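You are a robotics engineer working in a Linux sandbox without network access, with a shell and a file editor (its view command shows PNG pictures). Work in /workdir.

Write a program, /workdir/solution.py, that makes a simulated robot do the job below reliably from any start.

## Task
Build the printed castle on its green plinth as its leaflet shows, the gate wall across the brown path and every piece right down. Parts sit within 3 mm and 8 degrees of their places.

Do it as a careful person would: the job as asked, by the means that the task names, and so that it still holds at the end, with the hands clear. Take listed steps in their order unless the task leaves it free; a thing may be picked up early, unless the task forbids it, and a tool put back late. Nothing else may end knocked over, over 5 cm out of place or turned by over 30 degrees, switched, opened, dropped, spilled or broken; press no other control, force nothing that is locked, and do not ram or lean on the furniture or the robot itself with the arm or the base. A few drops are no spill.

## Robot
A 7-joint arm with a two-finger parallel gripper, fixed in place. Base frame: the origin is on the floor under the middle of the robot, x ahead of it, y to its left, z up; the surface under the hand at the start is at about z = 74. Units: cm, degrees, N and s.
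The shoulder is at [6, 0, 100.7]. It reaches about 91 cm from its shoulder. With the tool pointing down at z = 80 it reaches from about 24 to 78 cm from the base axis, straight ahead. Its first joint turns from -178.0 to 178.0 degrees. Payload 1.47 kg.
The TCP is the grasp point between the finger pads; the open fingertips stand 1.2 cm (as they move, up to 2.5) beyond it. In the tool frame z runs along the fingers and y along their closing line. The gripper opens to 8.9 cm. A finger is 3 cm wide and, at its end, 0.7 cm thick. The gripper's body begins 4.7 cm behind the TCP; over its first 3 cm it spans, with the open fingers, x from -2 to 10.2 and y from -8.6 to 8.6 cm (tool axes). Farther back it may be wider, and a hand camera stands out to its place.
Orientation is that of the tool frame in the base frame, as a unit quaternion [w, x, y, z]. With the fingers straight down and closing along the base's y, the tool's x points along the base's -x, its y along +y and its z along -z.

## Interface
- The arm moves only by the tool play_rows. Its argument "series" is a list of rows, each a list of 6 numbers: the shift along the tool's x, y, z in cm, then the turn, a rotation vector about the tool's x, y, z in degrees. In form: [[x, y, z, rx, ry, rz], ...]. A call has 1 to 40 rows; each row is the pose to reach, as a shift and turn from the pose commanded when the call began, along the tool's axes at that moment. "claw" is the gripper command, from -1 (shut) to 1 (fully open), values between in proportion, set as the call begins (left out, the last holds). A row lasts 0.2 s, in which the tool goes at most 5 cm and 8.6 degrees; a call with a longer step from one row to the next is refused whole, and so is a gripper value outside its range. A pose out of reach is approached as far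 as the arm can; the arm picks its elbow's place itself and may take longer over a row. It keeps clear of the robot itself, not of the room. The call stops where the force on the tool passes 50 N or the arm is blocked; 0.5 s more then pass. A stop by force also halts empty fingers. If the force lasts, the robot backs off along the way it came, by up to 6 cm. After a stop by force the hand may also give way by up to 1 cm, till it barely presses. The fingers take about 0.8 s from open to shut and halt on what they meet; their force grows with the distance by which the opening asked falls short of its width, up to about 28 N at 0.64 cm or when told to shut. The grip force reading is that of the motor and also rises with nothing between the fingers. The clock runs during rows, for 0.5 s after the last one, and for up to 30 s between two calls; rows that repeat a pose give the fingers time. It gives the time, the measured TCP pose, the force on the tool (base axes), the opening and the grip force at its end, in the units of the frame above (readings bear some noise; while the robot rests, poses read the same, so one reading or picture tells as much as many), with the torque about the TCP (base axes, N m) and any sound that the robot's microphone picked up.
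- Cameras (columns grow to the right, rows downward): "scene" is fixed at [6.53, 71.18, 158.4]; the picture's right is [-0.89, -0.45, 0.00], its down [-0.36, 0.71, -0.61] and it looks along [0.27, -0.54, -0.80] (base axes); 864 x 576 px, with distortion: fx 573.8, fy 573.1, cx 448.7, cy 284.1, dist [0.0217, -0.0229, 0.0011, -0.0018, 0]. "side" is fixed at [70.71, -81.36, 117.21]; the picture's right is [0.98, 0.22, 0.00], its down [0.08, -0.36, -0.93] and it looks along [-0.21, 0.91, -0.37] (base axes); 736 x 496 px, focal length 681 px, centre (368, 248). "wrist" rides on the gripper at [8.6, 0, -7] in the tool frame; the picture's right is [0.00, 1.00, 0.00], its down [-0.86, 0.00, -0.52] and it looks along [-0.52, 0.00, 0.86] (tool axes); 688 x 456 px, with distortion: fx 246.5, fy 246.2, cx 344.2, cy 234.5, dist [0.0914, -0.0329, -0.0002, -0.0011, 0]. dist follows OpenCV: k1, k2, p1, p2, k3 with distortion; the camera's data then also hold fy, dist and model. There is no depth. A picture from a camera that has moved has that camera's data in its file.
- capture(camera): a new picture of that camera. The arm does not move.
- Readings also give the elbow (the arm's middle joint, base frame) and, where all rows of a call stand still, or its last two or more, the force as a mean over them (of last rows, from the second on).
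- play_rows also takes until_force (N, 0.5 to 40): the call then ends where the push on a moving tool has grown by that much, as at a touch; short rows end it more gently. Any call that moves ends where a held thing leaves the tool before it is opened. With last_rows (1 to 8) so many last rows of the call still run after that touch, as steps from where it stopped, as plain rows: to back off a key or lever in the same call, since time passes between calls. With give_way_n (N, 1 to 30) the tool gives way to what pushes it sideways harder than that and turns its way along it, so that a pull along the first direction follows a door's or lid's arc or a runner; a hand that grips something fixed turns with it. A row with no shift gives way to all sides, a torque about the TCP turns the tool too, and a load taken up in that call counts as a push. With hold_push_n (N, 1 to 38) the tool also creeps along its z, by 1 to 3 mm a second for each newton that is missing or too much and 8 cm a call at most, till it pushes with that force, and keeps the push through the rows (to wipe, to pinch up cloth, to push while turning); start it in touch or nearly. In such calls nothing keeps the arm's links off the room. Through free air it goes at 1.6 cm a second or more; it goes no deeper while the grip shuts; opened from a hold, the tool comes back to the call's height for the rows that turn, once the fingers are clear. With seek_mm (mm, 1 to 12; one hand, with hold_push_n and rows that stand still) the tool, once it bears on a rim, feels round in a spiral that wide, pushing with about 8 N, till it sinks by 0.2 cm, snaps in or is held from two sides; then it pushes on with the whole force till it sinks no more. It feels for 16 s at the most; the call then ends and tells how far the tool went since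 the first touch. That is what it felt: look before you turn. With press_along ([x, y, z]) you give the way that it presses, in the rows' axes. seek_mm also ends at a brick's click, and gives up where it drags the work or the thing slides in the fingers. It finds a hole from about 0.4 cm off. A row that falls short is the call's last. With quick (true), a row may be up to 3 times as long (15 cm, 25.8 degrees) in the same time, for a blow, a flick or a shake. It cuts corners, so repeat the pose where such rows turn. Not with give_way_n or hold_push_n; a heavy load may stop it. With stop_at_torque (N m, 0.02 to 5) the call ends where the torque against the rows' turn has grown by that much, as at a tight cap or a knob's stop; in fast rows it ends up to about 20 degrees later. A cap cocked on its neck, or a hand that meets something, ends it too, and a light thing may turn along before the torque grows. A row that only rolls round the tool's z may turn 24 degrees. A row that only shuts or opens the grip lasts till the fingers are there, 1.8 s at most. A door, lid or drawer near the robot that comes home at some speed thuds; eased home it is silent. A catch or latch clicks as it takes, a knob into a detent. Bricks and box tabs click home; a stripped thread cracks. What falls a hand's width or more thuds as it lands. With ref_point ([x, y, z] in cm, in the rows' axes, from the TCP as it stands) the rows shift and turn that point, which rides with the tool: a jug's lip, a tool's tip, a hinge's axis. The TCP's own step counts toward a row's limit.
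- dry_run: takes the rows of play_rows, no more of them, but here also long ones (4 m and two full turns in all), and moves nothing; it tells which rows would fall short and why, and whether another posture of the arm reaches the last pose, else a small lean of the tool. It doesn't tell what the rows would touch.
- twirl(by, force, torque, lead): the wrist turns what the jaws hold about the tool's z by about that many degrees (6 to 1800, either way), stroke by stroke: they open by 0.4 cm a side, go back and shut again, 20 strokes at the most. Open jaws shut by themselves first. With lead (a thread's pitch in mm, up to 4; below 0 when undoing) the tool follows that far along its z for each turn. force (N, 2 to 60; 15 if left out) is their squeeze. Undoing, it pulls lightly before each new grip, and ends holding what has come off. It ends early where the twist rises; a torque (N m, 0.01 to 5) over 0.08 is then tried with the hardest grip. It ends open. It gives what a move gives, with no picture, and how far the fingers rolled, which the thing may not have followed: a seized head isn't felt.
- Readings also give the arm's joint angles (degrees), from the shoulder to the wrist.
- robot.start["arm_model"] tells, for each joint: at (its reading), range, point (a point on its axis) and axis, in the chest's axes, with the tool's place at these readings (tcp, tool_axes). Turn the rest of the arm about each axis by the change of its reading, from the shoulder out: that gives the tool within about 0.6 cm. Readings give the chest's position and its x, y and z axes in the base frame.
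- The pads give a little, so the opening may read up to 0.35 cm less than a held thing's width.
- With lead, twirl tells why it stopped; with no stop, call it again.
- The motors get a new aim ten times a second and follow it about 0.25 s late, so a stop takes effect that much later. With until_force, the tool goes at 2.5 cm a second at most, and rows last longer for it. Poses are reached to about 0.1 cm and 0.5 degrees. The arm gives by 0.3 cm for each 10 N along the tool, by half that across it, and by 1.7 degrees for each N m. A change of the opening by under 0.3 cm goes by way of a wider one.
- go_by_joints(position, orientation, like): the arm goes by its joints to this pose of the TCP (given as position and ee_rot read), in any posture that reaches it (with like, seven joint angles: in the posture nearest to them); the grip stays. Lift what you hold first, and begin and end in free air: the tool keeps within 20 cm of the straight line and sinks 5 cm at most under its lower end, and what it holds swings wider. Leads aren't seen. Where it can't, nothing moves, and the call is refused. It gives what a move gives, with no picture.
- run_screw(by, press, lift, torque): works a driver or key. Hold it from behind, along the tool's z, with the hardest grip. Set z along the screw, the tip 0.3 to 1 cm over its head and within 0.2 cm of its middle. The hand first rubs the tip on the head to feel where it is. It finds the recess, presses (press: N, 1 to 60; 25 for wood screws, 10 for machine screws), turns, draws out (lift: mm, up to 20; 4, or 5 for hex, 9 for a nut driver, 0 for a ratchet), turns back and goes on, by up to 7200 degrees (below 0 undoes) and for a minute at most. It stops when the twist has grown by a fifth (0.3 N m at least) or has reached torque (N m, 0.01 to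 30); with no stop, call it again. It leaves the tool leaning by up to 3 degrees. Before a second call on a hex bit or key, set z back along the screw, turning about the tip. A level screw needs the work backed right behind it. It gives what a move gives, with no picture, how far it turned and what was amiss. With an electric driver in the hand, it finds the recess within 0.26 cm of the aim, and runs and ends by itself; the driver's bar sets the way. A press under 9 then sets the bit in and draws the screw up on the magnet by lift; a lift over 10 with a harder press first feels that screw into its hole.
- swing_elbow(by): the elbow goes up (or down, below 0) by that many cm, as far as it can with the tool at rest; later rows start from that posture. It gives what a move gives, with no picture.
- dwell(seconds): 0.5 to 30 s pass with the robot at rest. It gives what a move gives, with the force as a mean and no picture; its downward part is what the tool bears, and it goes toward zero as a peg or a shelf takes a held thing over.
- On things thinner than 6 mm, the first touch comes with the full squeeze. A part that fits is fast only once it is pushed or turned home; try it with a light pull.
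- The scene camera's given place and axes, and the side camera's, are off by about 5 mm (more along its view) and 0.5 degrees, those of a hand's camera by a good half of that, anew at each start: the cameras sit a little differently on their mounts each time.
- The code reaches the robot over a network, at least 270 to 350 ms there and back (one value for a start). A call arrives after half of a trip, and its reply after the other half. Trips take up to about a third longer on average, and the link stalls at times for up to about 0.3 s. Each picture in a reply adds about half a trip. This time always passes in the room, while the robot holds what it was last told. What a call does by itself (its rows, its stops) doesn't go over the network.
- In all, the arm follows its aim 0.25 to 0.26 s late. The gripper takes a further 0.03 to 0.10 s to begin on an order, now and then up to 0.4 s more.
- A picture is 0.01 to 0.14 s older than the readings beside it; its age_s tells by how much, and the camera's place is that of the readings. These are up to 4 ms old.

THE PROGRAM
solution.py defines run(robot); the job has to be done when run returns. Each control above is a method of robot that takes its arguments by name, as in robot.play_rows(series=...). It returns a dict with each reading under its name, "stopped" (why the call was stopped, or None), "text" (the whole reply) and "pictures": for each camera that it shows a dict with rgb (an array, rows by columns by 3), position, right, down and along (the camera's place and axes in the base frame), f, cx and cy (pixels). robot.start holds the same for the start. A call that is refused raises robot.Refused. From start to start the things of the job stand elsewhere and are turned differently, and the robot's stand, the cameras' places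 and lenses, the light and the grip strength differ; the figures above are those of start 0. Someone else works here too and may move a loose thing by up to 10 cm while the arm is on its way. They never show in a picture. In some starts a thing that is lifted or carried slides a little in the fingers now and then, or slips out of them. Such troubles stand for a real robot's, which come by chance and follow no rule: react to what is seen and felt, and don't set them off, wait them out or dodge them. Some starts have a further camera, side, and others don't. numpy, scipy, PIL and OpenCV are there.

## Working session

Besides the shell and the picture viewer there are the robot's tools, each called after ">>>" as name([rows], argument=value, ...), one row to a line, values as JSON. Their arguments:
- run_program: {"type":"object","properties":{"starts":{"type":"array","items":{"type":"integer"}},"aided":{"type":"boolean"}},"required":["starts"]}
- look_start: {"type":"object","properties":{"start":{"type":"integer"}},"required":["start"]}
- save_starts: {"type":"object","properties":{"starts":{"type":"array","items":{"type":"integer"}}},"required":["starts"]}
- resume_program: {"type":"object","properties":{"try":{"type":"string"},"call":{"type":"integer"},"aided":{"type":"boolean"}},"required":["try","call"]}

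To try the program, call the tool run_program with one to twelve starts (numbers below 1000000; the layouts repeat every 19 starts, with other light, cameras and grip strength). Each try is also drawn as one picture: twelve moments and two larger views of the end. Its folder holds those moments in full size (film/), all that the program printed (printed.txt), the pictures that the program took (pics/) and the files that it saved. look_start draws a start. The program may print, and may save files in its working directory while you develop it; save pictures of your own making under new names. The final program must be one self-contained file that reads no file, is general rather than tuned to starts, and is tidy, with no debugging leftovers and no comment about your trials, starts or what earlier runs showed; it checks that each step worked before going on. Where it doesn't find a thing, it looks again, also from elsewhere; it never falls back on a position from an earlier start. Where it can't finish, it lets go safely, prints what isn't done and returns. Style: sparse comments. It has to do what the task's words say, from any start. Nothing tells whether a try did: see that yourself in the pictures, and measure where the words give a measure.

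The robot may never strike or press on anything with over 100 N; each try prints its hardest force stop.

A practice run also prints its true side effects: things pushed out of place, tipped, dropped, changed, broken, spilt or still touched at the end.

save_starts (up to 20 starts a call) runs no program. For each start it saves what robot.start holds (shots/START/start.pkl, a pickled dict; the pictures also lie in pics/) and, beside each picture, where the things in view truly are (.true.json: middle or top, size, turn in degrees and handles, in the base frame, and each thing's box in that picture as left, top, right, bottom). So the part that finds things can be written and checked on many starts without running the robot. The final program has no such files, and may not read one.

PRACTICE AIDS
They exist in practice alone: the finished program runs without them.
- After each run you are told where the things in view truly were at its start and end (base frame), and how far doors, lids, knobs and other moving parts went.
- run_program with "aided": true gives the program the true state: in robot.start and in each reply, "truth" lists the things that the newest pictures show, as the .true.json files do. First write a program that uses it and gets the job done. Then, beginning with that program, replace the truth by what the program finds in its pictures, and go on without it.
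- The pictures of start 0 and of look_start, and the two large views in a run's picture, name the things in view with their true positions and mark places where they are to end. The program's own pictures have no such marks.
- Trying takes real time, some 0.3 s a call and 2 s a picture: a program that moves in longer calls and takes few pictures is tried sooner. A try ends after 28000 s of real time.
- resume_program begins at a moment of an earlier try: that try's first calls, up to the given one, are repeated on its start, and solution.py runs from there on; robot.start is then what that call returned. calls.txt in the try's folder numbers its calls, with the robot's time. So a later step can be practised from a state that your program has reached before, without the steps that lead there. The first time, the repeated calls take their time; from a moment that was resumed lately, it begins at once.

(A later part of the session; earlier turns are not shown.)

```bash
cd /workdir; cat dev/src/b_parts.py; cat dev/x0.py dev/x1.py; cat dev/trace.py
```

```text
# ---------------------------------------------------------------- shapes

def circle(r, n=24):
    return arc(r, 0, 360 - 360 / n, n)


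def arc(r, first, last, n):
    a = np.radians(np.linspace(first, last, n))
    return r * np.c_[np.cos(a), np.sin(a)]


def rect(a, b=None, x=0.0, y=0.0):
    b = a if b is None else b
    return np.array([[a, -b], [a, b], [-a, b], [-a, -b]]) + [x, y]


def turned(outline, angle):
    return outline @ rot_z(angle)[:2, :2].T


def fourfold(quarter):
    return np.vstack([turned(quarter, 90 * k) for k in range(4)])


def loft(*levels):
    return [np.c_[outline, np.full(len(outline), z)] for outline, z in levels]


def prism(outline, bottom, top):
    return loft((outline, bottom), (outline, top))


def peg(profile, r, z, height=0.8, at=(0, 0)):
    return loft((profile(r) + at, z), (profile(r) + at, z + height - 0.15),
                (profile(r - 0.15) + at, z + height))


def socket(outline):
    return prism(outline, 0, 0.01)


class Shape:
    """A solid made of lofts, each a stack of outlines."""

    def __init__(self, lofts):
        edges, faces = [], []
        for rings in lofts:
            normals = []
            for a, b in zip(rings, rings[1:]):
                a2, b2 = np.roll(a, -1, 0), np.roll(b, -1, 0)
                normals.append(unit(np.cross(b2 - a, b - a2)))
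                faces += [np.stack([a, a2, b2], 1), np.stack([a, b2, b], 1)]
                edges.append(np.stack([a, b, np.roll(normals[-1], 1, 0), normals[-1]], 1))
            axis = np.tile(unit(rings[-1].mean(0) - rings[0].mean(0)), (len(rings[0]), 1))
            for ring, below, above in zip(rings, [-axis] + normals, normals + [axis]):
                edges.append(np.stack([ring, np.roll(ring, -1, 0), below, above], 1))
            for ring in (rings[0], rings[-1]):
                middle = np.tile(ring.mean(0), (len(ring), 1))
                faces.append(np.stack([ring, np.roll(ring, -1, 0), middle], 1))
        self.edges, self.faces = np.vstack(edges), np.vstack(faces)
        long = np.linalg.norm(self.edges[:, 0] - self.edges[:, 1], axis=1) > 1.5
        self.sharp = (self.edges[:, 2] * self.edges[:, 3]).sum(1) < np.where(long, 0.86, 0.75)
        self.corners = np.vstack([ring for rings in lofts for ring in rings])
        self.splits = np.cumsum([sum(map(len, rings)) for rings in lofts])[:-1]
        self.middle = (self.corners.min(0) + self.corners.max(0)) / 2
        self.radius = np.linalg.norm(self.corners - self.middle, axis=1).max()
        self.height = self.corners[:, 2].max()

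    def skin(self):
        """Points all over the surface."""
        spacing = max(0.5, self.radius / 20)
        points = []
        for face in self.faces:
            n = int(np.linalg.norm(face - np.roll(face, 1, 0), axis=1).max() / spacing) + 1
            shares = [(i, j, n - i - j) for i in range(n + 1) for j in range(n + 1 - i)]
            points.append(np.array(shares) @ face / n)
        points = np.vstack([self.corners] + points)
        return points[np.unique(np.round(points / spacing), axis=0, return_index=True)[1]]

    def hides(self, eye, points):
        rays = points - eye
        length = np.linalg.norm(rays, axis=1)
        near = np.linalg.norm(np.cross(self.middle - eye, rays), axis=1) < self.radius * length
        if near.any():
            a, b, c = np.moveaxis(self.faces - eye, 1, 0)
            sides = np.cross(a, b), np.cross(b, c), np.cross(c, a)
            volume = (sides[0] * c).sum(1)
            u, v, w = (rays[near] @ (side.T * np.sign(volume)) for side in sides)
            before = (u + v + w) * (1 - 0.06 / length[near, None]) > np.abs(volume)
            near[near] = ((u >= 0) & (v >= 0) & (w >= 0) & before).any(1)
        return near


@dataclass(eq=False)
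class Kind:
    name: str
    colours: tuple
    period: float           # the turn after which it looks the same
    shape: Shape
    width: float = 0.0      # between the fingers
    tips: float = 0.0       # height of the fingertips over its foot
    grip_period: float = 0  # the turn between two ways to grip it; 0 if it is round
    depth: float = 0.8      # how far it goes onto its seat
    face: tuple = ()        # where the pads can bear: half the width, lowest and highest level
    lean: float = 0.0       # the lean from which it safely drops back on its foot

    def resembles(self, other):
        return bool(set(self.colours) & set(other.colours))


CORNERS = [(7.5, 7.5), (-7.5, 7.5), (-7.5, -7.5), (7.5, -7.5)]
TOWER_OUTLINE = fourfold(np.vstack([[[1.55, -0.34], [1.55, 0.34]], arc(2.2, 8.9, 81.1, 6)]))

PLINTH = Kind(
    "plinth", ("green",), 90,
    Shape([prism(fourfold(arc(2, 0, 90, 7) + 8.6), 0, 1.6), peg(rect, 1.2, 1.6, 1.0)]
          + [peg(rect, 0.9, 1.6, 1.0, at) for at in CORNERS]))
TOWER = Kind(
    "tower", ("grey", "white"), 90,
    Shape([prism(TOWER_OUTLINE, 0, 7), peg(circle, 1.0, 7), socket(rect(1.0))]),
    width=4.4, tips=3.2, depth=1.0, face=(0, 0, 7), lean=14)
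WALL = Kind(
    "wall", ("grey", "white", "brown"), 180,
    Shape([prism(rect(5.24, 0.7), 0, 4.4)]
          + [prism(rect(0.31, 0.28, x), 0, 4.4) for x in (-5.55, 5.55)]
          + [prism(rect(0.5, 0.7, x), 4.4, 5.2) for x in (-4, -2, 0, 2, 4)]),
    width=1.4, tips=2.0, grip_period=180, depth=7.0, face=(5.2, 0, 4.4))
KEEP = Kind(
    "keep", ("grey", "white"), 90,
    Shape([prism(rect(2.6), 0, 6.6), peg(rect, 1.0, 6.6), socket(rect(1.3))]),
    width=5.2, tips=3.5, grip_period=90, depth=1.0, face=(2.6, 0, 6.6), lean=20)
BATTLEMENT = Kind(
    "battlement", ("white", "cream"), 45,
    Shape([loft((circle(2.2), 0), (circle(2.7), 0.65), (circle(2.7), 1.5)),
           peg(circle, 0.8, 1.5), socket(circle(1.1))]
          + [prism(turned(rect(0.19, 0.49, 2.46), 45 * k), 1.5, 2.2) for k in range(8)]),
    width=5.4, tips=0.35, face=(0, 0.65, 1.5), lean=76)
TURRET = Kind(
    "turret", ("blue",), 90,
    Shape([loft((circle(1.8), 0), (circle(1.8), 2.4), (circle(0.12), 6)), socket(circle(0.9))]),
    width=3.6, tips=1.05, face=(0, 0, 2.4), lean=24)
STOREY = Kind(
    "storey", ("cream", "white", "timber"), 90,
    Shape([prism(rect(2.3), 0, 3.8), peg(rect, 0.8, 3.8), socket(rect(1.1))]),
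    width=4.6, tips=0.8, grip_period=90, face=(2.3, 0, 3.8), lean=32)
ROOF = Kind(
    "roof", ("red",), 90,
    Shape([loft((rect(2.6), 0), (rect(2.6), 1.1), (rect(0.8), 4)),
           peg(circle, 0.35, 4, 0.85), socket(rect(0.9))]),
    width=5.2, tips=0.2, grip_period=90, depth=0.85, face=(2.6, 0, 1.1), lean=45)
FLAG = Kind(
    "flag", ("yellow",), 360,
    Shape([prism(circle(0.75), 0, 1.6), prism(circle(0.2, 12), 1.6, 4.9),
           [np.array([[0.2, y, 3.35], [0.2, y, 4.65], [2.2, y, 4.0]]) for y in (-0.07, 0.07)]]),
    width=1.5, tips=0.3, grip_period=180, depth=0.85, face=(0, 0, 1.6), lean=10)
SHEET = fourfold(np.c_[np.ones(6), np.arange(-1, 1, 1 / 3)]) * [21, 15] + [0, 15]
LEAFLET = Kind("leaflet", ("white", "grey", "cream"), 360, Shape(
    [[Pose(rot([60, 0, 0]), [0, 0, 0.6])(ring) for ring in prism(SHEET, -0.1, 0)]]))
LEAFLET_FOOT = Kind("leaflet", LEAFLET.colours, 180, Shape([prism(rect(21, 2.5), 0, 1)]))


@dataclass(eq=False)
class Part:
    kind: Kind
    pose: Pose
    door: float = 0.0  # evidence that a wall is the gate wall

    @property
    def middle(self):
        return self.pose(self.kind.shape.middle)

    @property
    def skin(self):
        return self.pose(self.kind.shape.skin)

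    @property
    def levels(self):
        """The heights of its lowest and highest point."""
        heights = self.pose(self.kind.shape.corners)[:, 2]
        return heights.min(), heights.max()

    @property
    def standing(self):
        return self.pose.tilt < 1 and abs(self.pose.t[2] - TABLE_Z) < 0.1

    def turned(self, R):
        """Its pose after a turn about its middle."""
        return Pose(R @ self.pose.R, self.middle + R @ (self.pose.t - self.middle))

    def hides(self, eye, points):
        return self.kind.shape.hides(self.pose.local(eye), self.pose.local(points))


def finger_reach(opening):
    """How far the fingertips stand beyond the TCP."""
    return np.sqrt(5.5 ** 2 - (opening / 2 - 0.89) ** 2) - 3.0


def hand_boxes(opening, inner=None):
    """The hand as boxes (low and high corner, tool frame); inner extends the fingers inwards."""
    y, z = opening / 2, finger_reach(opening)
    y0, z0 = (y, z) if inner is None else (inner / 2, finger_reach(inner))
    finger = np.array([[[-1.5, y0, z - 1.25], [1.5, y + 0.7, z0]],
                       [[-1.5, y0, z - 4.0], [1.5, y + 1.35, z0 - 1.25]],
                       [[-1.6, y + 0.2, z - 5.4], [1.6, y + 2.0, z - 3.9]],
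                       [[-1.6, y, z - 7.0], [1.6, y + 3.3, z - 4.9]],
                       [[-1.9, y, z - 10.0], [1.9, min(y + 5, 8.6), z - 6.3]]])
    body = [[[-2.2, -5.2, -8], [2.2, 5.2, -4.7]], [[-3.8, -5.2, -16], [3.8, 5.2, -7]],
            [[-6.2, -3, -12], [-3, 3, -8]], [[7.2, -1.6, -10], [10.8, 1.6, -6.3]],
            [[3, -1.6, -14], [9.5, 1.6, -9]], [[-5, -5, -30], [5, 5, -16]]]
    return np.concatenate([finger, np.sort(finger * [1, -1, 1], axis=1), body])


def fingers(opening, tool):
    """What the hand camera sees of the hand, a little enlarged."""
    lofts = []
    for low, high in hand_boxes(opening)[:11] + [[-0.1] * 3, [0.1] * 3]:
        lofts.append(prism(rect(*(high - low)[:2] / 2, *(high + low)[:2] / 2), low[2], high[2]))
    return Part(Kind("hand", (), 360, Shape(lofts)), tool)



_STATE = {'time': 437.0, 'mount': ([[0.9999993344435095, 0.0006517734823250072, -0.000951999929455244], [-0.0006516594924789031, 0.999999780464825, 0.00012004252476342437], [0.0009520779609921629, -0.00011942206507749073, 0.9999995396428574]], [0.0670177073283017, 0.0622252208294075, -0.5814126744053649]), 'plinth': ('plinth', [[-0.7115834881048549, -0.7026015509921166, -9.651402074973532e-09], [0.7026015509921162, -0.7115834881048548, 1.9922277401219278e-08], [-2.086520135500396e-08, 7.395273577027206e-09, 0.9999999999999997]], [42.89522311207738, 28.454077372026607, 74.00001153077547], 0.0), 'fixed': [('leaflet', [[0.6511747688399588, 0.7589278097594172, -2.192335963222733e-10], [-0.7589278097594172, 0.6511747688399587, 1.1011798746850299e-10], [2.2633098945169506e-10, 9.467641804761915e-11, 1.0]], [66.84723501088158, 44.18102051797882, 73.99999999166995], 0.0)], 'loose': [('turret', [[0.8279996127460646, -0.5607286699397196, -1.4315651527681106e-11], [0.5607286699397196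, 0.8279996127460645, 2.263092212294735e-11], [-8.364529403820816e-13, -2.6765590994323893e-11, 1.0]], [26.785906949606844, 46.41984745277718, 74.00000002151361], 0.0), ('turret', [[0.8751649828949526, 0.48382460945520067, -4.523939363406476e-11], [-0.48382460945520067, 0.8751649828949526, -2.460964389266814e-11], [2.7685181810732572e-11, 4.342543053336926e-11, 1.0]], [63.16648054628532, 38.29318639692273, 73.99999999195337], 0.0), ('turret', [[-0.014128453595249259, -0.9999001884183276, 1.9869180762583552e-11], [0.9999001884183276, -0.01412845359524926, -3.0907439411149446e-11], [3.118507528911615e-11, 1.9430523264756696e-11, 1.0]], [20.889881031685107, 56.17546830267285, 74.00000000308499], 0.0), ('turret', [[0.030687851003745832, -0.9995290169878872, 1.3041475962330527e-12], [0.999529016987887, 0.03068785100374584, -2.230517045336481e-11], [2.2254643609878898e-11, 1.9880311123559524e-12, 1.0]], [25.759093706546743, 68.2524164289385, 73.9999999712059], 0.0), ('roof', [[0.14789455857819758, -0.9890031342432442, 1.7511983456318244e-11], [0.9890031342432439, 0.14789455857819758, 1.2184018728229926e-11], [-1.463995977299867e-11, 1.551745645359452e-11, 1.0]], [67.58652060304176, 28.297301160943125, 74.00000045321718], 0.0), ('wall', [[-0.5527348533099585, -0.8333571754874489, -1.2408618914372478e-10], [0.8333571754874489, -0.5527348533099585, -3.991827408299477e-11], [-3.532058141401012e-11, -1.2547233747146667e-10, 1.0]], [48.735851079558195, 6.8866099027097505, 74.00000027839461], 0.4249536693096161), ('storey', [[0.3307955110904979, -0.9437024583216771, -2.5447410326051234e-11], [0.9437024583216769, 0.3307955110904979, 3.344241848897647e-12], [5.261919850708789e-12, -2.5121043874231302e-11, 1.0]], [73.73767892970554, 0.5101626246695381, 74.00000016806018], 0.0), ('battlement',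 [[0.8128865422686913, -0.5824220715241235, -1.348803484921988e-13], [0.5824220715241236, 0.8128865422686913, -9.141254359567008e-12], [5.433710720533762e-12, 7.3522453563703e-12, 1.0]], [14.792431068644143, 46.39195291923509, 74.00000006469118], 0.0), ('battlement', [[0.7373870593972396, -0.6754704468986722, -4.609952744069022e-11], [0.6754704468986721, 0.7373870593972396, -4.758135008133747e-11], [6.61329907825761e-11, 3.947003416447426e-12, 1.0]], [37.64616100776439, 62.21773082175453, 73.99999987750067], 0.0), ('battlement', [[0.8763473650233402, -0.48167966099540493, -1.0963360862665229e-11], [0.48167966099540493, 0.8763473650233403, -4.8546886053980994e-11], [3.2991760020660815e-11, 3.7263107729795714e-11, 1.0]], [32.08145190833991, 54.781386889737234, 73.9999999786824], 0.0), ('keep', [[0.9679077558999134, -0.251305742212138, -4.497903936210233e-10], [0.25130574221213803, 0.9679077558999135, -1.3170419893034087e-10], [4.684536319797077e-10, 1.4442606920441051e-11, 1.0]], [67.17341506766256, 12.139685606699361, 74.00000005853212], 0.0), ('battlement', [[0.9637541766214084, -0.2667918421631196, 3.855651350528197e-12], [0.2667918421631196, 0.9637541766214086, -7.722294009242485e-11], [1.6886550351842732e-11, 7.545258737160539e-11, 1.0]], [13.789856627251858, 64.2391633838386, 74.00000010272683], 0.0), ('flag', [[-1.0, -1.224646799147353e-16, 0.0], [1.224646799147353e-16, -1.0, 0.0], [0.0, 0.0, 1.0]], [6.699999999999978, 55.30000000000051, 74.0], 0.0)], 'slots': [('tower', [[0.7026015706115325, -0.711583468733084, -4.503132003513552e-09], [0.7115834687330838, 0.7026015706115325, 1.5914066192496086e-08], [-8.160278804564587e-09, -1.4385602192886779e-08, 0.9999999999999998]], [32.28886654113838, 28.386720243791594, 75.6000135089464], 0.0), ('tower', [[0.7026015706654691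, -0.7115834686798279, -7.817929566963472e-09], [0.7115834686798279, 0.7026015706654689, 1.5256030063314493e-08], [-5.363049197636519e-09, -1.6282020123758832e-08, 0.9999999999999998]], [42.962617466441245, 17.847696457369338, 75.60001284750749], 0.0), ('tower', [[0.7026015678855093, -0.711583471424698, -1.4661572330795412e-08], [0.7115834714246982, 0.7026015678855092, 1.2993557626294985e-08], [1.055242865407811e-09, -1.9562226496337272e-08, 0.9999999999999997]], [53.50163899169727, 28.521447999388588, 75.60001407487682], 0.0), ('tower', [[0.7026015645486184, -0.7115834747194694, -1.1839734142129665e-08], [0.7115834747194694, 0.7026015645486184, 9.238720374941263e-09], [1.7444949857377343e-09, -1.491609855047229e-08, 0.9999999999999998]], [42.82787844638572, 39.06047074603116, 75.60001388797475], 0.0), ('wall', [[0.7115834833466541, 0.7026015558111454, -8.179203199262246e-09], [-0.7026015558111453, 0.7115834833466541, 1.626874423778829e-08], [1.7250630916094784e-08, -5.829848801304045e-09, 0.9999999999999999]], [37.62572792744862, 23.117205494429136, 75.60001116959205], -0.2463642656803131), ('wall', [[-0.7026015511207293, 0.7115834879778655, -1.0723525476109449e-08], [-0.7115834879778654, -0.7026015511207291, 2.12076164555839e-08], [7.556624056164017e-09, 2.2531187878976216e-08, 0.9999999999999996]], [48.23210500108449, 23.184563174668234, 75.60001172015183], -0.18636777997016907), ('wall', [[0.7026015509921166, -0.7115834881048548, -9.65140207497353e-09], [0.7115834881048547, 0.7026015509921164, 1.9922277401219278e-08], [-7.395273577027202e-09, -2.086520135500396e-08, 0.9999999999999998]], [37.558346935848725, 33.72358903634312, 75.60001137428645], -0.3261444568634033), None, None, None, None, None, None, None, None, None, None, None, None, None], 'spots': [[6.7, 50.4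, 74.0], [6.7, 55.3, 74.0], [6.7, 60.2, 74.0]], 'bench': [[-12.2, 61.6, 74.0], [-12.2, 67.9, 74.0], [-11.5, 65.8, 74.0]], 'doubts': [], 'clutter': [[-15.0, 78.4, 75.8], [-15.0, 79.1, 75.8], [-15.0, 79.8, 75.8]], 'start': {'arm_model': {'at': [83.55, -5.68, 0.95, 107.95, 0.1, 77.73, -95.53], 'range': [[-175.0, 175.0], [-116.0, 118.0], [-175.0, 175.0], [-3.0, 181.0], [-175.0, 175.0], [-95.0, 178.0], [-175.0, 175.0]], 'point': [[6.0, 0.0, 0.0], [6.0, 0.0, 0.0], [5.67, -2.88, 29.16], [6.17, 2.32, 29.68], [9.54, 37.27, 29.97], [9.54, 37.27, 29.97], [10.27, 44.84, 20.27]], 'axis': [[0.0, 0.0, 1.0], [-0.9937, 0.1124, 0.0], [-0.0111, -0.0983, 0.9951], [-0.9954, 0.0959, -0.0016], [0.0941, 0.9726, -0.2125], [-0.9954, 0.0963, 0.0001], [-0.0001, 0.0, -1.0]], 'slides': [False, False, False, False, False, False, False], 'tcp': [10.27, 44.84, 5.29], 'tool_axes': [[-1.0, 0.0, 0.0001], [0.0, 1.0, 0.0], [-0.0001, 0.0, -1.0]]}, 'chest axes': [[1.0, 0.0, 0.0], [0.0, 1.0, 0.0], [0.0, 0.0, 1.0]], 'chest position': [-0.01, 0.01, 100.68]}}


def setup(robot):
    class R:
        start = {**_STATE["start"], **robot.start}
        Refused = robot.Refused
        play_rows = staticmethod(robot.play_rows)
        capture = staticmethod(robot.capture)
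    b = Builder(R); restore(b)
    slot = b.slots[7]
    b.shift_castle(flat(42.86, 28.51, 74, 135.4) * b.plinth.pose.inv())
    b.held = max((p for p in b.loose if p.kind is WALL), key=lambda p: p.door); b.loose = []
    b.in_hand = b.arm.pose.inv() * b.plinth.pose * slot.pose * flat(0, -0.08, 7.34)
    b.arm.holding = 1.4
    return b, slot


def run(robot):
    b, slot = setup(robot); arm = b.arm; wall = b.held
    out = open("log.txt", "w")
    goal = lambda: b.plinth.pose * slot.pose * b.in_hand.inv()
    rng = np.random.default_rng(SEED)
    def tell(why):
        e = (b.plinth.pose * slot.pose).inv() * arm.pose * b.in_hand
        return "%s r%s F%s%s" % (e.t.round(2), rotvec(e.R).round(1), (arm.force @ b.plinth.pose.R).round(0), " STOP " + why[:60] if why else "")
    for n in range(N):
        off = OFF(n, rng)
        g = lambda z: b.plinth.pose * slot.pose * flat(off[0], off[1], z, off[2]) * b.in_hand.inv()
        arm.move(goal().raised(7.4)); arm.move(goal().raised(6.2), until_force=4); arm.move(g(6.2))
        print(n, np.round(off, 2), tell(None), file=out)
        for dz in (-2, -2, -1.8, 2, 2, 2):
            why = arm.move(arm.pose.raised(dz), step=0.4, settle=0, give_way_n=1, **({"until_force": 5} if n % 2 else {}))
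            print("    ", tell(why), "t%.1f" % arm.reply["time"], file=out, flush=True)
        if n < 2: print(arm.reply["text"][-200:], file=out)
        v = b.look(); start = b.plinth.pose
        edges = fit(b.castle, [v], [wall], (0.5, 0.5, 0, 0, 0, 3), start)[1]
        print("   edges %.2f" % edges, file=out)
        if edges < 0.42: break
SEED, N = 0, 6
OFF = lambda n, rng: np.array([(0.12, 0, 0), (-0.2, 0, 0), (0.1, 0.25, 0), (0.45, 0, 0), (0.1, 0, 2), (-0.2, -0.2, 0)][n])
import pickle as _pickle, time as _time
_T0 = _time.time()
def _fmt(a):
    if isinstance(a, dict) and "ee_rot" in a:
        extra = [l for l in a["text"].split("\n") if not l.startswith(("time", "position", "ee_rot", "contact_force", "torque", "opening", "gripper_force", "joint", "elbow", "chest"))]
        return "t=%.1f F=%s op=%.2f g=%.0f q=%s stop=%s %s" % (a["time"], a["contact_force"], a["opening"], a["gripper_force"], np.round(a["joint angles"]).astype(int).tolist(), a["stopped"], extra or "")
    if isinstance(a, Pose):
        return "<%.2f %.2f %.2f yaw %.1f tilt %.1f>" % (*a.t, a.yaw, a.tilt)
    if isinstance(a, np.ndarray):
        return str(np.round(a.astype(float), 2).tolist())
    if isinstance(a, (float, np.floating)):
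        return "%.2f" % a
    if isinstance(a, (list, tuple)):
        return "[" + " ".join(_fmt(x) for x in a) + "]"
    return str(a)
_LOG = []
def trace(*args):
    if args[0] == "pickle":
        _pickle.dump(args[2], open(args[1] + ".pkl", "wb"))
        return
    with open("trace.txt", "a") as f:
        print("%4.0f" % (_time.time() - _T0), *[_fmt(a) for a in args], file=f)



_STATE = None
_KN = {k.name: k for k in (PLINTH, TOWER, WALL, KEEP, BATTLEMENT, TURRET, STOREY, ROOF, FLAG, LEAFLET)}
def _enc(p):
    return p and (p.kind.name, p.pose.R.tolist(), p.pose.t.tolist(), float(p.door))
def _dec(e):
    return e and Part(_KN[e[0]], Pose(np.array(e[1]), e[2]), e[3])
def dump(b):
    state = dict(time=b.arm.reply["time"], mount=(b.mount.R.tolist(), b.mount.t.tolist()), plinth=_enc(b.plinth), fixed=[_enc(p) for p in b.fixed],
                 loose=[_enc(p) for p in b.loose], slots=[_enc(s.part) for s in b.slots], spots=b.spots.round(1).tolist(), bench=b.bench[::9].round(1).tolist(),
                 doubts=[np.array(d).tolist() for d in b.doubts], clutter=b.planner.clutter.round(1).tolist(), start={k: b.robot.start[k] for k in ("arm_model", "chest axes", "chest position")})
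    _pickle.dump(state, open("state_%04d.pkl" % state["time"], "wb"))
    trace("dump", "%04d" % state["time"])
def restore(b):
    s = _STATE
    if s:
        b.mount = Pose(np.array(s["mount"][0]), s["mount"][1]); b.plinth = _dec(s["plinth"]); b.fixed = [_dec(e) for e in s["fixed"]]
        b.loose = [_dec(e) for e in s["loose"]]; b.spots = np.array(s["spots"]); b.planner.clutter = np.array(s["clutter"]).reshape(-1, 3)
        for slot, e in zip(b.slots, s["slots"]): slot.part = _dec(e)
        b.bench = np.array(s.get('bench', []))
        b.doubts = [np.array(d) for d in s.get('doubts', [])]
        b.planner.tall = skins(b.fixed)
```

```bash
cd /workdir; cat dev/src/g_scene.py
```

```text
# ---------------------------------------------------------------- looking

BENCH = np.array([[-15.0, -70.0], [105.0, 95.0]])
SURVEY_Z = 106.0
PARKING_Z = 108.0
CARRY_STEP = 2.2  # cm a row with a part in the hand


class Scene:
    """What is where on the bench, kept up to date by the hand camera."""

    def __init__(self, robot):
        self.robot = robot
        self.arm = Arm(robot)
        self.planner = Planner(self.arm.kin)
        self.mount = Pose()
        self.slots = leaflet_steps()
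        self.plinth = None
        self.fixed = []
        self.loose = []
        self.bench = self.spots = np.zeros((0, 3))
        self.held = None
        self.in_hand = None  # the held part's pose in the tool frame

    @property
    def castle(self):
        return [part for part in (self.plinth, *(slot.part for slot in self.slots)) if part]

    @property
    def things(self):
        return self.castle + self.loose + self.fixed

    def others(self, part):
        return [thing for thing in (*self.things, self.held) if thing and thing is not part]

    def missing(self):
        counts = collections.Counter(slot.kind for slot in self.slots if not slot.part)
        return counts - collections.Counter(part.kind for part in (*self.loose, self.held) if part)

    def look(self):
        picture = self.robot.capture(camera="wrist")["pictures"]["wrist"]
        view = View(picture, self.arm.opening, self.mount)
        self.arm.pose = view.tool
        if self.held:
            self.held.pose = view.tool * self.in_hand
        trace("look", view.tool)
        return view

    def load(self):
        """The hand and what it holds, as boxes in the tool frame."""
        if not self.held:
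            return hand_boxes(FULL_OPENING, 2.0)
        corners = self.in_hand(self.held.kind.shape.corners)
        return np.concatenate([hand_boxes(self.arm.opening), [[corners.min(0), corners.max(0)]]])

    def note_peaks(self):
        groups = [self.castle] * bool(self.plinth) + [[part] for part in self.loose]
        peaks = [np.r_[group[0].middle[:2], max(part.levels[1] for part in group)] for group in groups]
        self.planner.peaks = [peak for peak in peaks if peak[2] > TRAVEL_Z - 2.1]

    def travel(self, goal, opening=None):
        """Goes straight up, over everything, and straight down to the goal."""
        arm, planner, boxes = self.arm, self.planner, self.load()
        self.note_peaks()
        up, over = planner.lifted(arm.pose, boxes), planner.lifted(goal, boxes)
        route = planner.route(up, over, boxes)
        if route is None:
            raise Trouble("there is no free way")
        if up.t[2] > arm.pose.t[2] + 0.5:
            route = [arm.pose.raised(0.5), up, up] + route
        if self.held:
            why = arm.move(*route, over, step=CARRY_STEP)
        elif len(route) > 3:
            why = arm.move(*route[:3], settle=0) or arm.move(*route[3:], over, opening=opening)
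        else:
            why = arm.move(*route, over, opening=opening)
        if not why and over.t[2] > goal.t[2] + 0.1:
            why = arm.move(goal, step=2.5)
        if why:
            raise Trouble(f"the arm stopped on its way ({why})")
        if abs(arm.joints[2]) > 30 and goal.t[2] > TRAVEL_Z:
            arm.read(self.robot.swing_elbow(by=15))
            trace("swing", arm.reply)

    def parking(self, turn=0, radius=42):
        return self.planner.from_polar(self.arm.kin.azimuth(self.arm.pose.t) + turn, radius, PARKING_Z, 0, 0)

    def straighten(self):
        """From high over the bench, takes up the posture with the elbow up."""
        if not any(self.arm.jump(self.parking(turn, radius)) for turn in (0, 20, -20) for radius in (42, 50)):
            raise Trouble("the arm can't take up its working posture")

    def views_from(self, poses):
        views = []
        for pose in poses:
            if pose is not None:
                try:
                    self.travel(pose, FULL_OPENING)
                    views.append(self.look())
                except Trouble as trouble:
                    trace("skipped", trouble)
        return views

    def sweep(self, first, last, offset=0.0):
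        """Pictures of the bench between two azimuths, near and far."""
        at = self.planner.from_polar
        return self.views_from(
            [at(azimuth + offset, 39, SURVEY_Z, 0, 10) for azimuth in np.arange(first, last + 1, 25)]
            + [at(azimuth + offset, 60, SURVEY_Z, 0, 31) for azimuth in np.arange(last - 5, first, -17.5)])

    def look_round(self, point, turns=(-110, 0, 110), distance=25, top=False):
        self.note_peaks()
        turns = sorted(turns, reverse=bool(self.planner.polar(self.arm.pose)[3] > 0))
        poses = [self.planner.lookout(point, turn, distance) for turn in turns]
        poses[len(turns) // 2:0] = [self.planner.lookout(point, 0, distance, 30)] * top
        return self.views_from(poses)

    def note(self, part, views):
        """Takes a part that has been found into the stock."""
        if part.kind is WALL:
            part.door = door_warmth(part, nearest_views(part, views, 12), self.things)
        if part.kind is TURRET and part.pose.tilt < 5:
            face_windows(part, nearest_views(part, views, 8))
        if part.kind is FLAG and part.pose.tilt < 5:
            face_pennant(part, nearest_views(part, views, 8))
        trace("found", part.kind.name, part.pose, part.door)
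        for slot in self.slots:
            if slot.kind is part.kind and not slot.part and fits(part, self.plinth.pose * slot.pose):
                slot.part = part
                return
        self.loose.append(part)

    def take_stock(self, views):
        for part in find(self.missing(), views, BENCH, self.things):
            self.note(part, views)

    def survey(self):
        self.plinth, self.loose, self.fixed, self.slots = None, [], [], leaflet_steps()
        self.arm.move(self.arm.pose.at_height(max(self.arm.pose.t[2], PARKING_Z)))
        self.straighten()
        views = self.sweep(-50, 100)
        self.plinth = find_plinth(views, BENCH)
        if not self.plinth:
            views += self.sweep(-100, 150, 10)
            self.plinth = find_plinth(views, BENCH)
        if not self.plinth:
            raise Trouble("the plinth isn't to be seen")
        self.mount, _ = calibrate(self.plinth, views, [])
        self.fixed = [part for part in [find_leaflet(views, BENCH, [self.plinth])] if part]
        self.planner.tall = skins(self.fixed)
        self.take_stock(views)
        views += self.look_round(self.plinth.pose.t)
        self.mount, edges = calibrate(self.plinth, views[-3:] + nearest_views(self.plinth, views[:-3], 8), self.things)
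        trace("mount", self.mount.t, rotvec(self.mount.R), edges, self.plinth.pose)
        turn = path_side(self.plinth, nearest_views(self.plinth, views, 8), self.things)
        if edges < 0.55 or turn is None:
            raise Trouble("the plinth and its path can't be made out")
        self.plinth.pose = self.plinth.pose * Pose(rot_z(turn))
        for view in views:
            view.camera = view.reading * self.mount
        self.take_stock(views)
        self.bench, self.spots, self.planner.clutter = ground(views, BENCH, self.things)

    def confirm(self, part, views, span=0.5):
        """Measures a loose part anew; False if it isn't there."""
        probe = Part(part.kind, part.pose)
        edges = locate(probe, views, self.others(part), span)
        trace("confirm", part.kind.name, edges, probe.pose.t - part.pose.t, wrap(probe.pose.yaw - part.pose.yaw))
        if edges < (0.5 if part.standing else 0.42):
            return False
        round_one = part.kind is TURRET and part.standing
        part.pose = Pose(part.pose.R, probe.pose.t) if round_one else probe.pose
        return True

    def stays(self, part, views):
        """Whether the views show a part at its pose; None if they hardly show that place."""
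        probe = Part(part.kind, part.pose)
        _, edges, points = fit([probe], views, self.others(part), (0.3, 0.3, 0.3, 2, 2, 4),
                               Pose(part.pose.R, part.middle), (3,) + FINE)
        trace("stays", part.kind.name, edges, points, probe.pose.t - part.pose.t, rotvec(probe.pose.R @ part.pose.R.T))
        return None if points < 50 else bool(edges > 0.42 and fits(probe, part.pose))

    def measure_castle(self, views, support=None):
        """Follows small shifts of the castle; False if it isn't where it was."""
        castle, start = self.castle, self.plinth.pose
        others = [thing for thing in self.others(None) if thing not in castle]
        motion, edges, _ = fit(castle, views, others, (0.5, 0.5, 0, 0, 0, 3), start, emphasis={support: 4})
        _, plinth_edges, points = fit([self.plinth], views, castle + others, (0,) * 6, reaches=(2.5,))
        trace("castle", self.plinth.pose, edges, plinth_edges, points)
        if max(edges, plinth_edges) < 0.42:
            self.shift_castle(motion.inv())
            return False
        return True

    def shift_castle(self, motion):
        for part in self.castle:
            part.pose = motion * part.pose

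    def follow_castle(self, views):
        """Measures the castle, and looks for it nearby if it has been moved."""
        if self.measure_castle(views):
            return
        old = self.plinth.pose
        found = find_plinth(views, old.t[:2] + np.array([[-25], [25]]), 0.35)
        if found:
            turn = path_side(found, views, [])
            yaw = old.yaw + wrap(found.pose.yaw - old.yaw, 90) if turn is None else found.pose.yaw + turn
            self.shift_castle(flat(*found.pose.t, yaw) * old.inv())
        if not self.measure_castle(views):
            raise Trouble("the plinth isn't where it was")

    def review(self, views):
        """Forgets the parts that the views show to be gone from their places."""
        def close(part):
            return [view for view in nearest_views(part, views, 6)
                    if np.linalg.norm(view.camera.t - part.middle) < 42]

        if len(close(self.plinth)) > 1:
            self.follow_castle(close(self.plinth))
            carried = []
            for slot in reversed(self.slots):
                if slot.part:
                    loaded = any(np.allclose(slot.pose.t[:2], top.pose.t[:2]) for top in carried)
                    if loaded or self.stays(slot.part, close(slot.part)) is not False:
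                        carried.append(slot)
                    else:
                        trace("NOTE gone", slot.name, slot.part.pose)
                        slot.part = None
            slot = next((slot for slot in self.slots if not slot.part), None)
            if slot and self.missing()[slot.kind]:
                part = Part(slot.kind, self.plinth.pose * slot.pose)
                if self.stays(part, close(part)):  # it has dropped onto its seat
                    self.note(part, views)
        self.loose = [part for part in self.loose
                      if len(close(part)) < 2 or self.stays(part, close(part)) is not False]
        for part in self.loose:
            if part.kind is TURRET and part.standing and len(close(part)) > 2:
                face_windows(part, close(part))

    def recover(self, kind, views, area):
        """Finds a missing part, however it lies, by the colours of a kind; False if there is none."""
        for point in itertools.islice(likely_places(kind, views, area, self.things, self.bench), 5):
            kinds = [other for other in self.missing() if other.resembles(kind)]
            edges, part = identify(kinds, point, views, self.things)
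            if 0.3 < edges < 0.62:
                views += self.look_round(part.middle, (-70, 70), 20, top=True)
                edges, part = identify(kinds, point, views, self.things)
            if edges > 0.5:
                settle(part)
                self.note(part, views)
                return True
        return False

    def search(self, views, area):
        for kind in self.missing():
            while self.missing()[kind] and self.recover(kind, views, area):
                pass

    def look_over(self, point):
        """Checks all things round a point, and looks further and further for those that are gone."""
        views = self.look_round(point, top=True)
        self.review(views)
        self.search(views, point[:2] + np.array([[-22], [22]]))
        if self.missing():
            views += self.look_round(self.plinth.pose.t, (-150, -55, 55, 150), top=True)
            self.review(views)
            points = np.array([point[:2], self.plinth.pose.t[:2]])
            self.search(views, np.array([points.min(0) - 24, points.max(0) + 24]))
        for first, last in ((-50, 100), (-100, 150)):
            if self.missing():
                views += self.sweep(first, last, 8)
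                self.take_stock(views)
                self.search(views, BENCH)

    def sight_held(self, view):
        """The held part's pose in the tool frame; None if it isn't seen.

        One view hardly tells a turn between the pads from a shift, so a turn must fit much better.
        """
        kind, start = self.held.kind, self.held.pose
        pads = view.tool * Pose(rot([90, 0, 0]), UP * (finger_reach(self.arm.opening) - 1.2))
        sliding = (0.005, 0.005, 0.5, 0, 0, 0 if kind is TURRET else 0.3)
        turning = (0.5, 0.5, 0.1, 1, 0 if kind is TURRET else 3, 5)
        swung = Part(kind, start)
        scan(swung, [view], self.castle, 1.2, 16, pads)
        results = []
        for doubt, starts, freedom, frame in (
                (0, [start], sliding, None),
                (0.03, [start.raised(dz) for dz in np.arange(-1.5, 0.8, 0.25)], sliding, None),
                (0.2, [start, swung.pose], turning, pads)):
            probe = Part(kind, start)
            edges = best_fit(probe, starts, [view], self.castle, freedom, frame)
            results.append((edges - doubt, edges, probe.pose))
        _, edges, pose = max(results, key=lambda result: result[0])
        trace("held", kind.name, [r[0] for r in results], pose.t - start.t, rotvec(pose.R @ start.R.T), "SLID" * int(np.linalg.norm(pose.t - start.t) > 0.2 or pose is results[2][2]))
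        return view.tool.inv() * pose if edges > 0.42 else None

    def measure_held(self, view):
        """Follows the held part if it has slid in the fingers; False if it can't be made out."""
        seen = self.sight_held(view)
        if seen:
            self.in_hand = seen
            self.held.pose = view.tool * seen
        return seen is not None
```

```bash
cd /workdir; cat dev/src/f_plan.py; ls; ls v | head -80
```

```text
# ---------------------------------------------------------------- planning

TRAVEL_Z = TABLE_Z + 10.0  # clear of any loose part
RELEASE = 1.2  # how far the fingers open to let go


@dataclass(eq=False)
class Slot:
    """A place in the castle, in the plinth's frame; the path runs along -y."""
    kind: Kind
    pose: Pose
    gate: bool = False
    part: Part = None

    @property
    def name(self):
        return "gate wall" if self.gate else self.kind.name


def leaflet_steps():
    return ([Slot(TOWER, flat(x, y, 1.6)) for x, y in CORNERS]
            + [Slot(WALL, flat(*at)) for at in ((0, 7.5, 1.6), (-7.5, 0, 1.6, 90), (7.5, 0, 1.6, 90))]
            + [Slot(WALL, flat(0, -7.5, 1.6), gate=True), Slot(KEEP, flat(0, 0, 1.6))]
            + [Slot(BATTLEMENT, flat(x, y, 8.6)) for x, y in CORNERS]
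            + [Slot(TURRET, flat(x, y, 10.1)) for x, y in CORNERS]
            + [Slot(STOREY, flat(0, 0, 8.2)), Slot(ROOF, flat(0, 0, 12)), Slot(FLAG, flat(0, 0, 16))])


@dataclass(eq=False)
class Grasp:
    tool: Pose      # in the part's frame, as the hand comes down
    held: Pose      # the same once the fingers have shut and squared the part up
    width: float
    opening: float
    cost: float
    skew: float = 0.0  # how far askew the part may stay, held by its corners

    def way_in(self, part):
        """The steepest direction from which the fingers pass the part's sides."""
        axis = part.pose.R @ self.held.R[:, 1]
        return unit(UP - axis * axis[2])


@dataclass(eq=False)
class Move:
    """A way to set a part down elsewhere; the poses are those over the origin."""
    grasp: Grasp
    cost: float
    left: int = 0          # moves still needed after it to make the part stand
    released: Pose = Pose()
    settled: Pose = Pose()


def grip_pose(kind, yaw, pitch, tips, shift=0.0):
    R = tool_axes(yaw, pitch)
    pad = np.array([shift, 0, tips - 1.2 * R[2, 2] + 1.5 * abs(R[2, 0])])
    return Pose(R, pad - (finger_reach(kind.width) - 1.2) * R[:, 2])


@functools.cache
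def building_grasps(kind):
    """Grasps with which a part can go straight into the castle."""
    grasps = []
    for yaw, pitch, (gap, cost) in itertools.product(
            np.arange(0, 360, kind.grip_period or 15), (0, -10, 10, -20, 20), ((2.2, 0), (1.2, 0.4))):
        tool = grip_pose(kind, yaw, pitch, kind.tips)
        grasps.append(Grasp(tool, tool, kind.width, kind.width + gap, cost + abs(pitch) / 8))
    return grasps


@functools.cache
def fetching_moves(kind):
    """Moves, also with leaning, skewed, high and narrow grasps, that bring a standing part nearer."""
    moves = []
    skews = (0, -15, 15, -30, 30) if kind.grip_period else (0,)
    rolls = (0, -15, 15, -30, 30) if kind is WALL else (0,)
    shifts = (0, -3, 3) if kind is WALL else (0,)
    for yaw, pitch, skew, roll, shift, high, narrow in itertools.product(
            np.arange(0, 360, kind.grip_period or 15), range(-40, 60, 10), skews, rolls, shifts, (0, 1), (0, 1)):
        tips = 0.8 * kind.face[2] - 0.5 if high else kind.tips + abs(roll) / 30
        held = grip_pose(kind, yaw, pitch, tips, shift)
        pivot = Pose(None, [shift, -np.sign(roll) * kind.width / 2, 0])
        tool = pivot * Pose(rot_z(skew) @ rot([roll, 0, 0])) * pivot.inv() * held
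        opening = min(kind.width + (0.85 if narrow else 1.8) + abs(skew) / 14 + abs(roll) / 6, FULL_OPENING)
        cost = abs(pitch) / 25 + abs(skew) / 12 + abs(roll) / 10 + abs(shift) / 3 + high + 1.5 * narrow
        moves.append(Move(Grasp(tool, held, kind.width, opening, cost, abs(skew) * (kind is not WALL)), cost))
    return moves


def pinches(kind, up):
    """Ways to close on a part: axes with y across it, its width, and points midway between the pads."""
    half, low, high = kind.face
    shares = np.indices((11, 11)).reshape(2, -1) / 10
    face = np.c_[half * (2 * shares[0] - 1), 0 * shares[0], low + (high - low) * shares[1]]
    spins = np.arange(0, 360, kind.grip_period) if half else heading(up) + np.arange(0, 360, 30)
    ways = [(rot_z(spin), kind.width, face @ rot_z(spin).T) for spin in spins]
    if kind is WALL:
        face = np.c_[9 * shares[0] - 4.5, 1.4 * shares[1] - 0.7, 0 * shares[0] + 2.6]
        ways += [(rot([side, 0, 0]), 5.2, face) for side in (90, -90)]
    return [way for way in ways if abs(way[0][:, 1] @ up) < 0.72]


def fingerings(kind, R, width, face):
    """Grasps with the tool's axes R that cover enough of a face."""
    middle = face.mean(0)
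    x, _, z = ((face - middle) @ R).T
    for dx, dz in itertools.product(np.arange(-6, 7) * min(0.8, 0.3 + np.ptp(x) / 10),
                                    np.arange(z.min() + 0.35, z.max() + 2, 0.25 + np.ptp(z) / 25)):
        margin = np.minimum(np.minimum(1.5 - abs(x - dx), dz - z), 3.4 - (dz - z))
        if margin.max() > 0.33:
            lever = np.hypot(x[margin > 0].mean(), z[margin > 0].mean())
            spread = np.hypot(x[margin > 0].std(), z[margin > 0].std())
            tool = Pose(R, middle + R @ [dx, 0, dz - finger_reach(width)])
            cost = 8 * max(0, 1 - margin.max()) ** 2 + lever * (0.15 + 0.25 / (spread + 0.2))
            yield Grasp(tool, tool, width, width + 1.8, cost)


def landings(kind, grasp, targets):
    """Moves that turn a gripped part about the closing line till a target direction points up."""
    boxes = hand_boxes(grasp.width + RELEASE, grasp.width)

    def lying(pitch):
        part = Part(kind, Pose(tool_axes(0, pitch) @ grasp.held.R.T))
        return part.pose.shifted(-np.r_[part.middle[:2], part.levels[0]])

    for left, target in targets:
        x, _, z = target @ grasp.held.R
        level = np.degrees(np.arctan2(x, -z))
        leans = np.linspace(0, kind.lean, 1 + int(kind.lean / 7)) if left == 0 else [0]
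        for lean in leans:
            pitch = level - np.sign(level) * lean
            if -56 < pitch < 71 and lean <= abs(level):
                released = lying(pitch)
                tool = released * grasp.held
                drop = max(0, 0.15 - lowest(tool, boxes))
                if drop <= 0.9 * (kind is FLAG) and lowest(tool, boxes[8:]) > 0.8:
                    cost = abs(pitch / 45) ** 3 + 3 * (lean / (kind.lean + 1)) ** 2 + 3 * drop
                    yield Move(grasp, grasp.cost + cost + 8 * left, left, released.raised(drop), lying(level))


@functools.cache
def righting_moves(kind, up):
    """Moves that bring a fallen part nearer to standing; up is the vertical in its own frame."""
    up, moves = unit(np.array(up)), []
    lie = Part(kind, Pose(swing(up, UP)))
    for axes, width, face in pinches(kind, up):
        side, across = axes[:, 0], axes[:, 1]
        down = unit(across * (across @ up) - up)
        targets = [(2, -down)] + [(0, UP)] * int(abs(across[2]) < 0.5)
        targets += [(1, side), (1, -side)] * (kind not in (BATTLEMENT, ROOF))
        boxes = hand_boxes(width + 1.8, width)
        for pitch in range(-50, 66, 8):
            R = np.c_[np.cross(across, down), across, down] @ rot([0, pitch, 0])
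            for grasp in fingerings(kind, R, width, face):
                tool = lie.pose * grasp.tool
                if lowest(tool, boxes) > lie.levels[0] + 0.13:
                    grasp.cost += abs(pitch / 45) ** 3 + 4 * abs(across @ up)
                    moves += landings(kind, grasp, targets)
    return moves


def moves_for(part):
    if part.standing:
        return fetching_moves(part.kind)
    return righting_moves(part.kind, tuple(np.round(part.pose.R[2], 2)))


def box_gap(tool, boxes, points):
    """The least distance of points from boxes that ride with the tool."""
    local = tool.local(points)
    local = local[((local > boxes[:, 0].min(0) - 3) & (local < boxes[:, 1].max(0) + 3)).all(1), None]
    if not len(local):
        return 3.0
    outside = np.maximum(boxes[:, 0] - local, local - boxes[:, 1]).clip(0)
    return min(3.0, float(np.sqrt((outside ** 2).sum(2).min())))


def lowest(tool, boxes):
    up = tool.R[2]
    return tool.t[2] + np.minimum(boxes[:, 0] * up, boxes[:, 1] * up).sum(1).min()


def skins(parts):
    return np.vstack([part.skin for part in parts] + [np.zeros((0, 3))])


def crowding(gap, least):
    return np.inf if gap < least else 3 * max(0.0, 1.2 - gap) + 0.1 * (3 - gap)


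def cheapest(items, *stages):
    """Yields (cost, *item), cheap ones first; each stage adds a cost and runs only when needed."""
    heap = [(cost + 0.3 * len(stages), n, 0, item) for n, (cost, item) in enumerate(items)]
    heapq.heapify(heap)
    while heap:
        cost, n, stage, item = heapq.heappop(heap)
        if stage == len(stages):
            yield cost, *item
        else:
            cost += stages[stage](*item) - 0.3
            if cost < np.inf:
                heapq.heappush(heap, (cost, n, stage + 1, item))


class Planner:
    """Chooses grasps and ways that the arm reaches and that touch nothing."""

    def __init__(self, kin):
        self.kin = kin
        self.tall = np.zeros((0, 3))
        self.clutter = np.zeros((0, 3))
        self.peaks = []     # the tops of what stands higher than a loose part
        self.failures = []  # tool poses at which a grasp went wrong

    def reaches(self, tool, seed=None):
        if np.linalg.norm(tool.t - 24 * tool.R[:, 2] - self.kin.shoulder) > 78:
            return None
        q = self.kin.solve(tool, seed)
        if q is not None and len(self.tall):
            joints = self.kin.forward(q)[1]
            forearm = np.linspace(joints[3], joints[5], 8)
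            if np.linalg.norm(forearm[:, None] - self.tall, axis=2).min() < 8:
                return None
        return q

    def strain(self, tool, top):
        """What it costs the arm to work at a pose and to rise from it to the height top."""
        q = self.reaches(tool)
        if q is None or self.reaches(tool.at_height(max(top, tool.t[2] + 3)), q) is None:
            return np.inf
        return (q[6] / 170) ** 4 + abs(q[6]) / 400 + max(0, 45 - q[3]) / 8 + max(0, q[3] - 160) / 8

    def pick_cost(self, part, grasp, points):
        tool = part.pose * grasp.tool
        boxes = hand_boxes(grasp.opening, grasp.width)
        if lowest(tool, boxes) < TABLE_Z + 0.1 or lowest(tool, boxes[[4, 9, 11, 12, 13]]) < TABLE_Z + 0.8:
            return np.inf
        cost = 0
        for height in (0, 2, 4.5) if not part.standing else (0,):
            cost = max(cost, crowding(box_gap(tool.shifted(grasp.way_in(part) * height), boxes, points),
                                      0.3 if part.standing else 0.15))
            if cost == np.inf:
                return cost
        if box_gap(tool, hand_boxes(grasp.opening), part.skin) < 0.3:
            return np.inf
        cost += 2 * max(0, 0.8 - box_gap(tool, boxes, self.clutter))
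        cost += 3 * sum(np.linalg.norm(tool.t - failure.t) < 2.5 and angle_of(tool.R @ failure.R.T) < 20
                        for failure in self.failures)
        return cost + self.strain(tool, TABLE_Z + 14)

    def place_cost(self, tool, width, points):
        boxes = hand_boxes(min(width + RELEASE, FULL_OPENING), width)
        cost = crowding(box_gap(tool, boxes, points), 0.1)
        return cost if cost == np.inf else cost + self.strain(tool, max(tool.t[2] + 8, TABLE_Z + 16))

    def polar(self, tool):
        yaw, pitch = tool_angles(tool.R)
        azimuth = self.kin.azimuth(tool.t)
        radius = np.linalg.norm((tool.t - self.kin.shoulder)[:2])
        return np.r_[azimuth, radius, tool.t[2], wrap(yaw - azimuth), pitch,
                     rotvec(tool_axes(yaw, pitch).T @ tool.R)]

    def from_polar(self, azimuth, radius, z, yaw, pitch, *rest):
        return Pose(tool_axes(azimuth + yaw, pitch) @ rot(rest or (0, 0, 0)),
                    self.kin.shoulder * [1, 1, 0] + along(azimuth, radius) + UP * z)

    def lifted(self, tool, boxes):
        """The pose raised, if need be, over the loose parts and the castle."""
        floor = max([TRAVEL_Z] + [np.interp(np.linalg.norm((tool.t - peak)[:2]), (21, 31),
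                                            (peak[2] + 2.5, TRAVEL_Z)) for peak in self.peaks])
        return tool.raised(max(0, floor - lowest(tool, boxes)))

    def route(self, start, goal, boxes):
        """Poses from start to goal, round the robot and over everything; None if there is no way."""
        a, b = self.polar(start), self.polar(goal)
        length = np.linalg.norm([np.radians(b[0] - a[0]) * max(a[1], b[1]), *(b - a)[1:3]])
        turn = np.linalg.norm([b[0] + b[3] - a[0] - a[3], *(b - a)[4:]])
        for pull, rise in ((0, 0), (0.3, 0), (0.6, 0), (1, 0), (1, 8), (1, 16)):
            count = int(max(length / 3.8, turn / 7.2, 9 * bool(pull))) + 1
            poses, q = [], None
            for share in np.arange(1, count) / count:
                point, bow = a + (b - a) * share, min(1, 3 * share, 3 - 3 * share)
                point[[1, 4]] += pull * bow * ((46, 0) - point[[1, 4]])
                pose = self.lifted(self.from_polar(*point), boxes).raised(rise * bow)
                q = self.reaches(pose, q)
                if q is None or box_gap(pose, boxes, self.tall) < 0.3 + 1.7 * bow:
                    break
                poses.append(pose)
            else:
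                return poses + [goal]
        return None

    def lookout(self, point, turn, distance, steep=0):
        """A pose from which the hand camera looks at a point, or None."""
        boxes = hand_boxes(FULL_OPENING)
        pitches = sorted((0, 15, -15, 30, -30, 45), key=lambda pitch: abs(pitch - steep))
        for pitch, further in itertools.product(pitches, (0, 6)):
            R = tool_axes(self.kin.azimuth(point) + turn, pitch)
            tool = self.lifted(Pose(R, point - R @ HAND_CAMERA(UP * (distance + further))), boxes)
            if self.strain(tool, 0) < 2 and box_gap(tool, boxes, self.tall) > 2.5:
                return tool
        return None
__pycache__
dev
pics
runs
shots
solution.py
start0
v
a.jpg
a.png
b.jpg
m0.jpg
m1.png
m18.jpg
m2.png
m9.jpg
```

```bash
cd /workdir; ls runs | tail -40; ls runs/014_start204 | head -20; ls runs/014_start204/pics | head -10; ls runs/014_start204/pics | wc -l; cat dev/sum.sh dev/tr.sh; ls pics | head
```

```text
012_start10
012_start11
012_start2
012_start5
012_start8
012_start9
013_start101
013_start102
013_start103
013_start104
013_start13
013_start14
013_start15
013_start16
013_start17
013_start18
013_start28
013_start30
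014_start190
014_start191
014_start192
014_start193
014_start194
014_start196
014_start197
014_start199
014_start203
014_start204
014_start205
014_start207
015_start204
016_start190
017_start204
018_start204
019_start204
020_start204
021_start190
022_start204
023_start204
024_start204
calls.txt
film
film.png
pics
printed.txt
solution.py
state_0000.pkl
state_0106.pkl
state_0146.pkl
state_0189.pkl
state_0225.pkl
state_0270.pkl
state_0312.pkl
state_0353.pkl
state_0396.pkl
state_0437.pkl
state_0477.pkl
state_1007.pkl
state_1518.pkl
state_1556.pkl
000_scene.json
000_scene.png
000_side.json
000_side.png
000_wrist.json
000_wrist.png
008_wrist.json
008_wrist.png
012_wrist.json
012_wrist.png
956
#!/bin/bash
# usage: sum.sh run [starts...] -> notable events per start
r=$1; shift
for d in $(if [ $# -gt 0 ]; then for s in "$@"; do echo /workdir/runs/${r}_start$s; done; else ls -d /workdir/runs/${r}_start*; fi); do echo "== $(basename $d)"; awk '/ dump /{t=$3} / dump /{if(n++)on=1} on&&/TROUBLE|SLID|NOTE| found /&&!/dev drop/{$1=t; print}' $d/trace.txt | sed 's/\(\.[0-9]\)[0-9]/\1/g; s/TROUBLE /!/; s/NOTE //' | cut -c1-${W:-140} | awk '{k=$0; sub(/^ *[0-9]+ /,"",k); if(k!=p) print; p=k}'; done
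#!/bin/bash
# usage: tr.sh run_start [from-pattern]
grep -v "candidate\| found " /workdir/runs/$1/trace.txt | sed 's/the commanded pose is now the measured one//; s/stop=None//' | awk -v p="${2:-mount}" '$0~p{f=1} f' | cut -c1-${W:-220}
```

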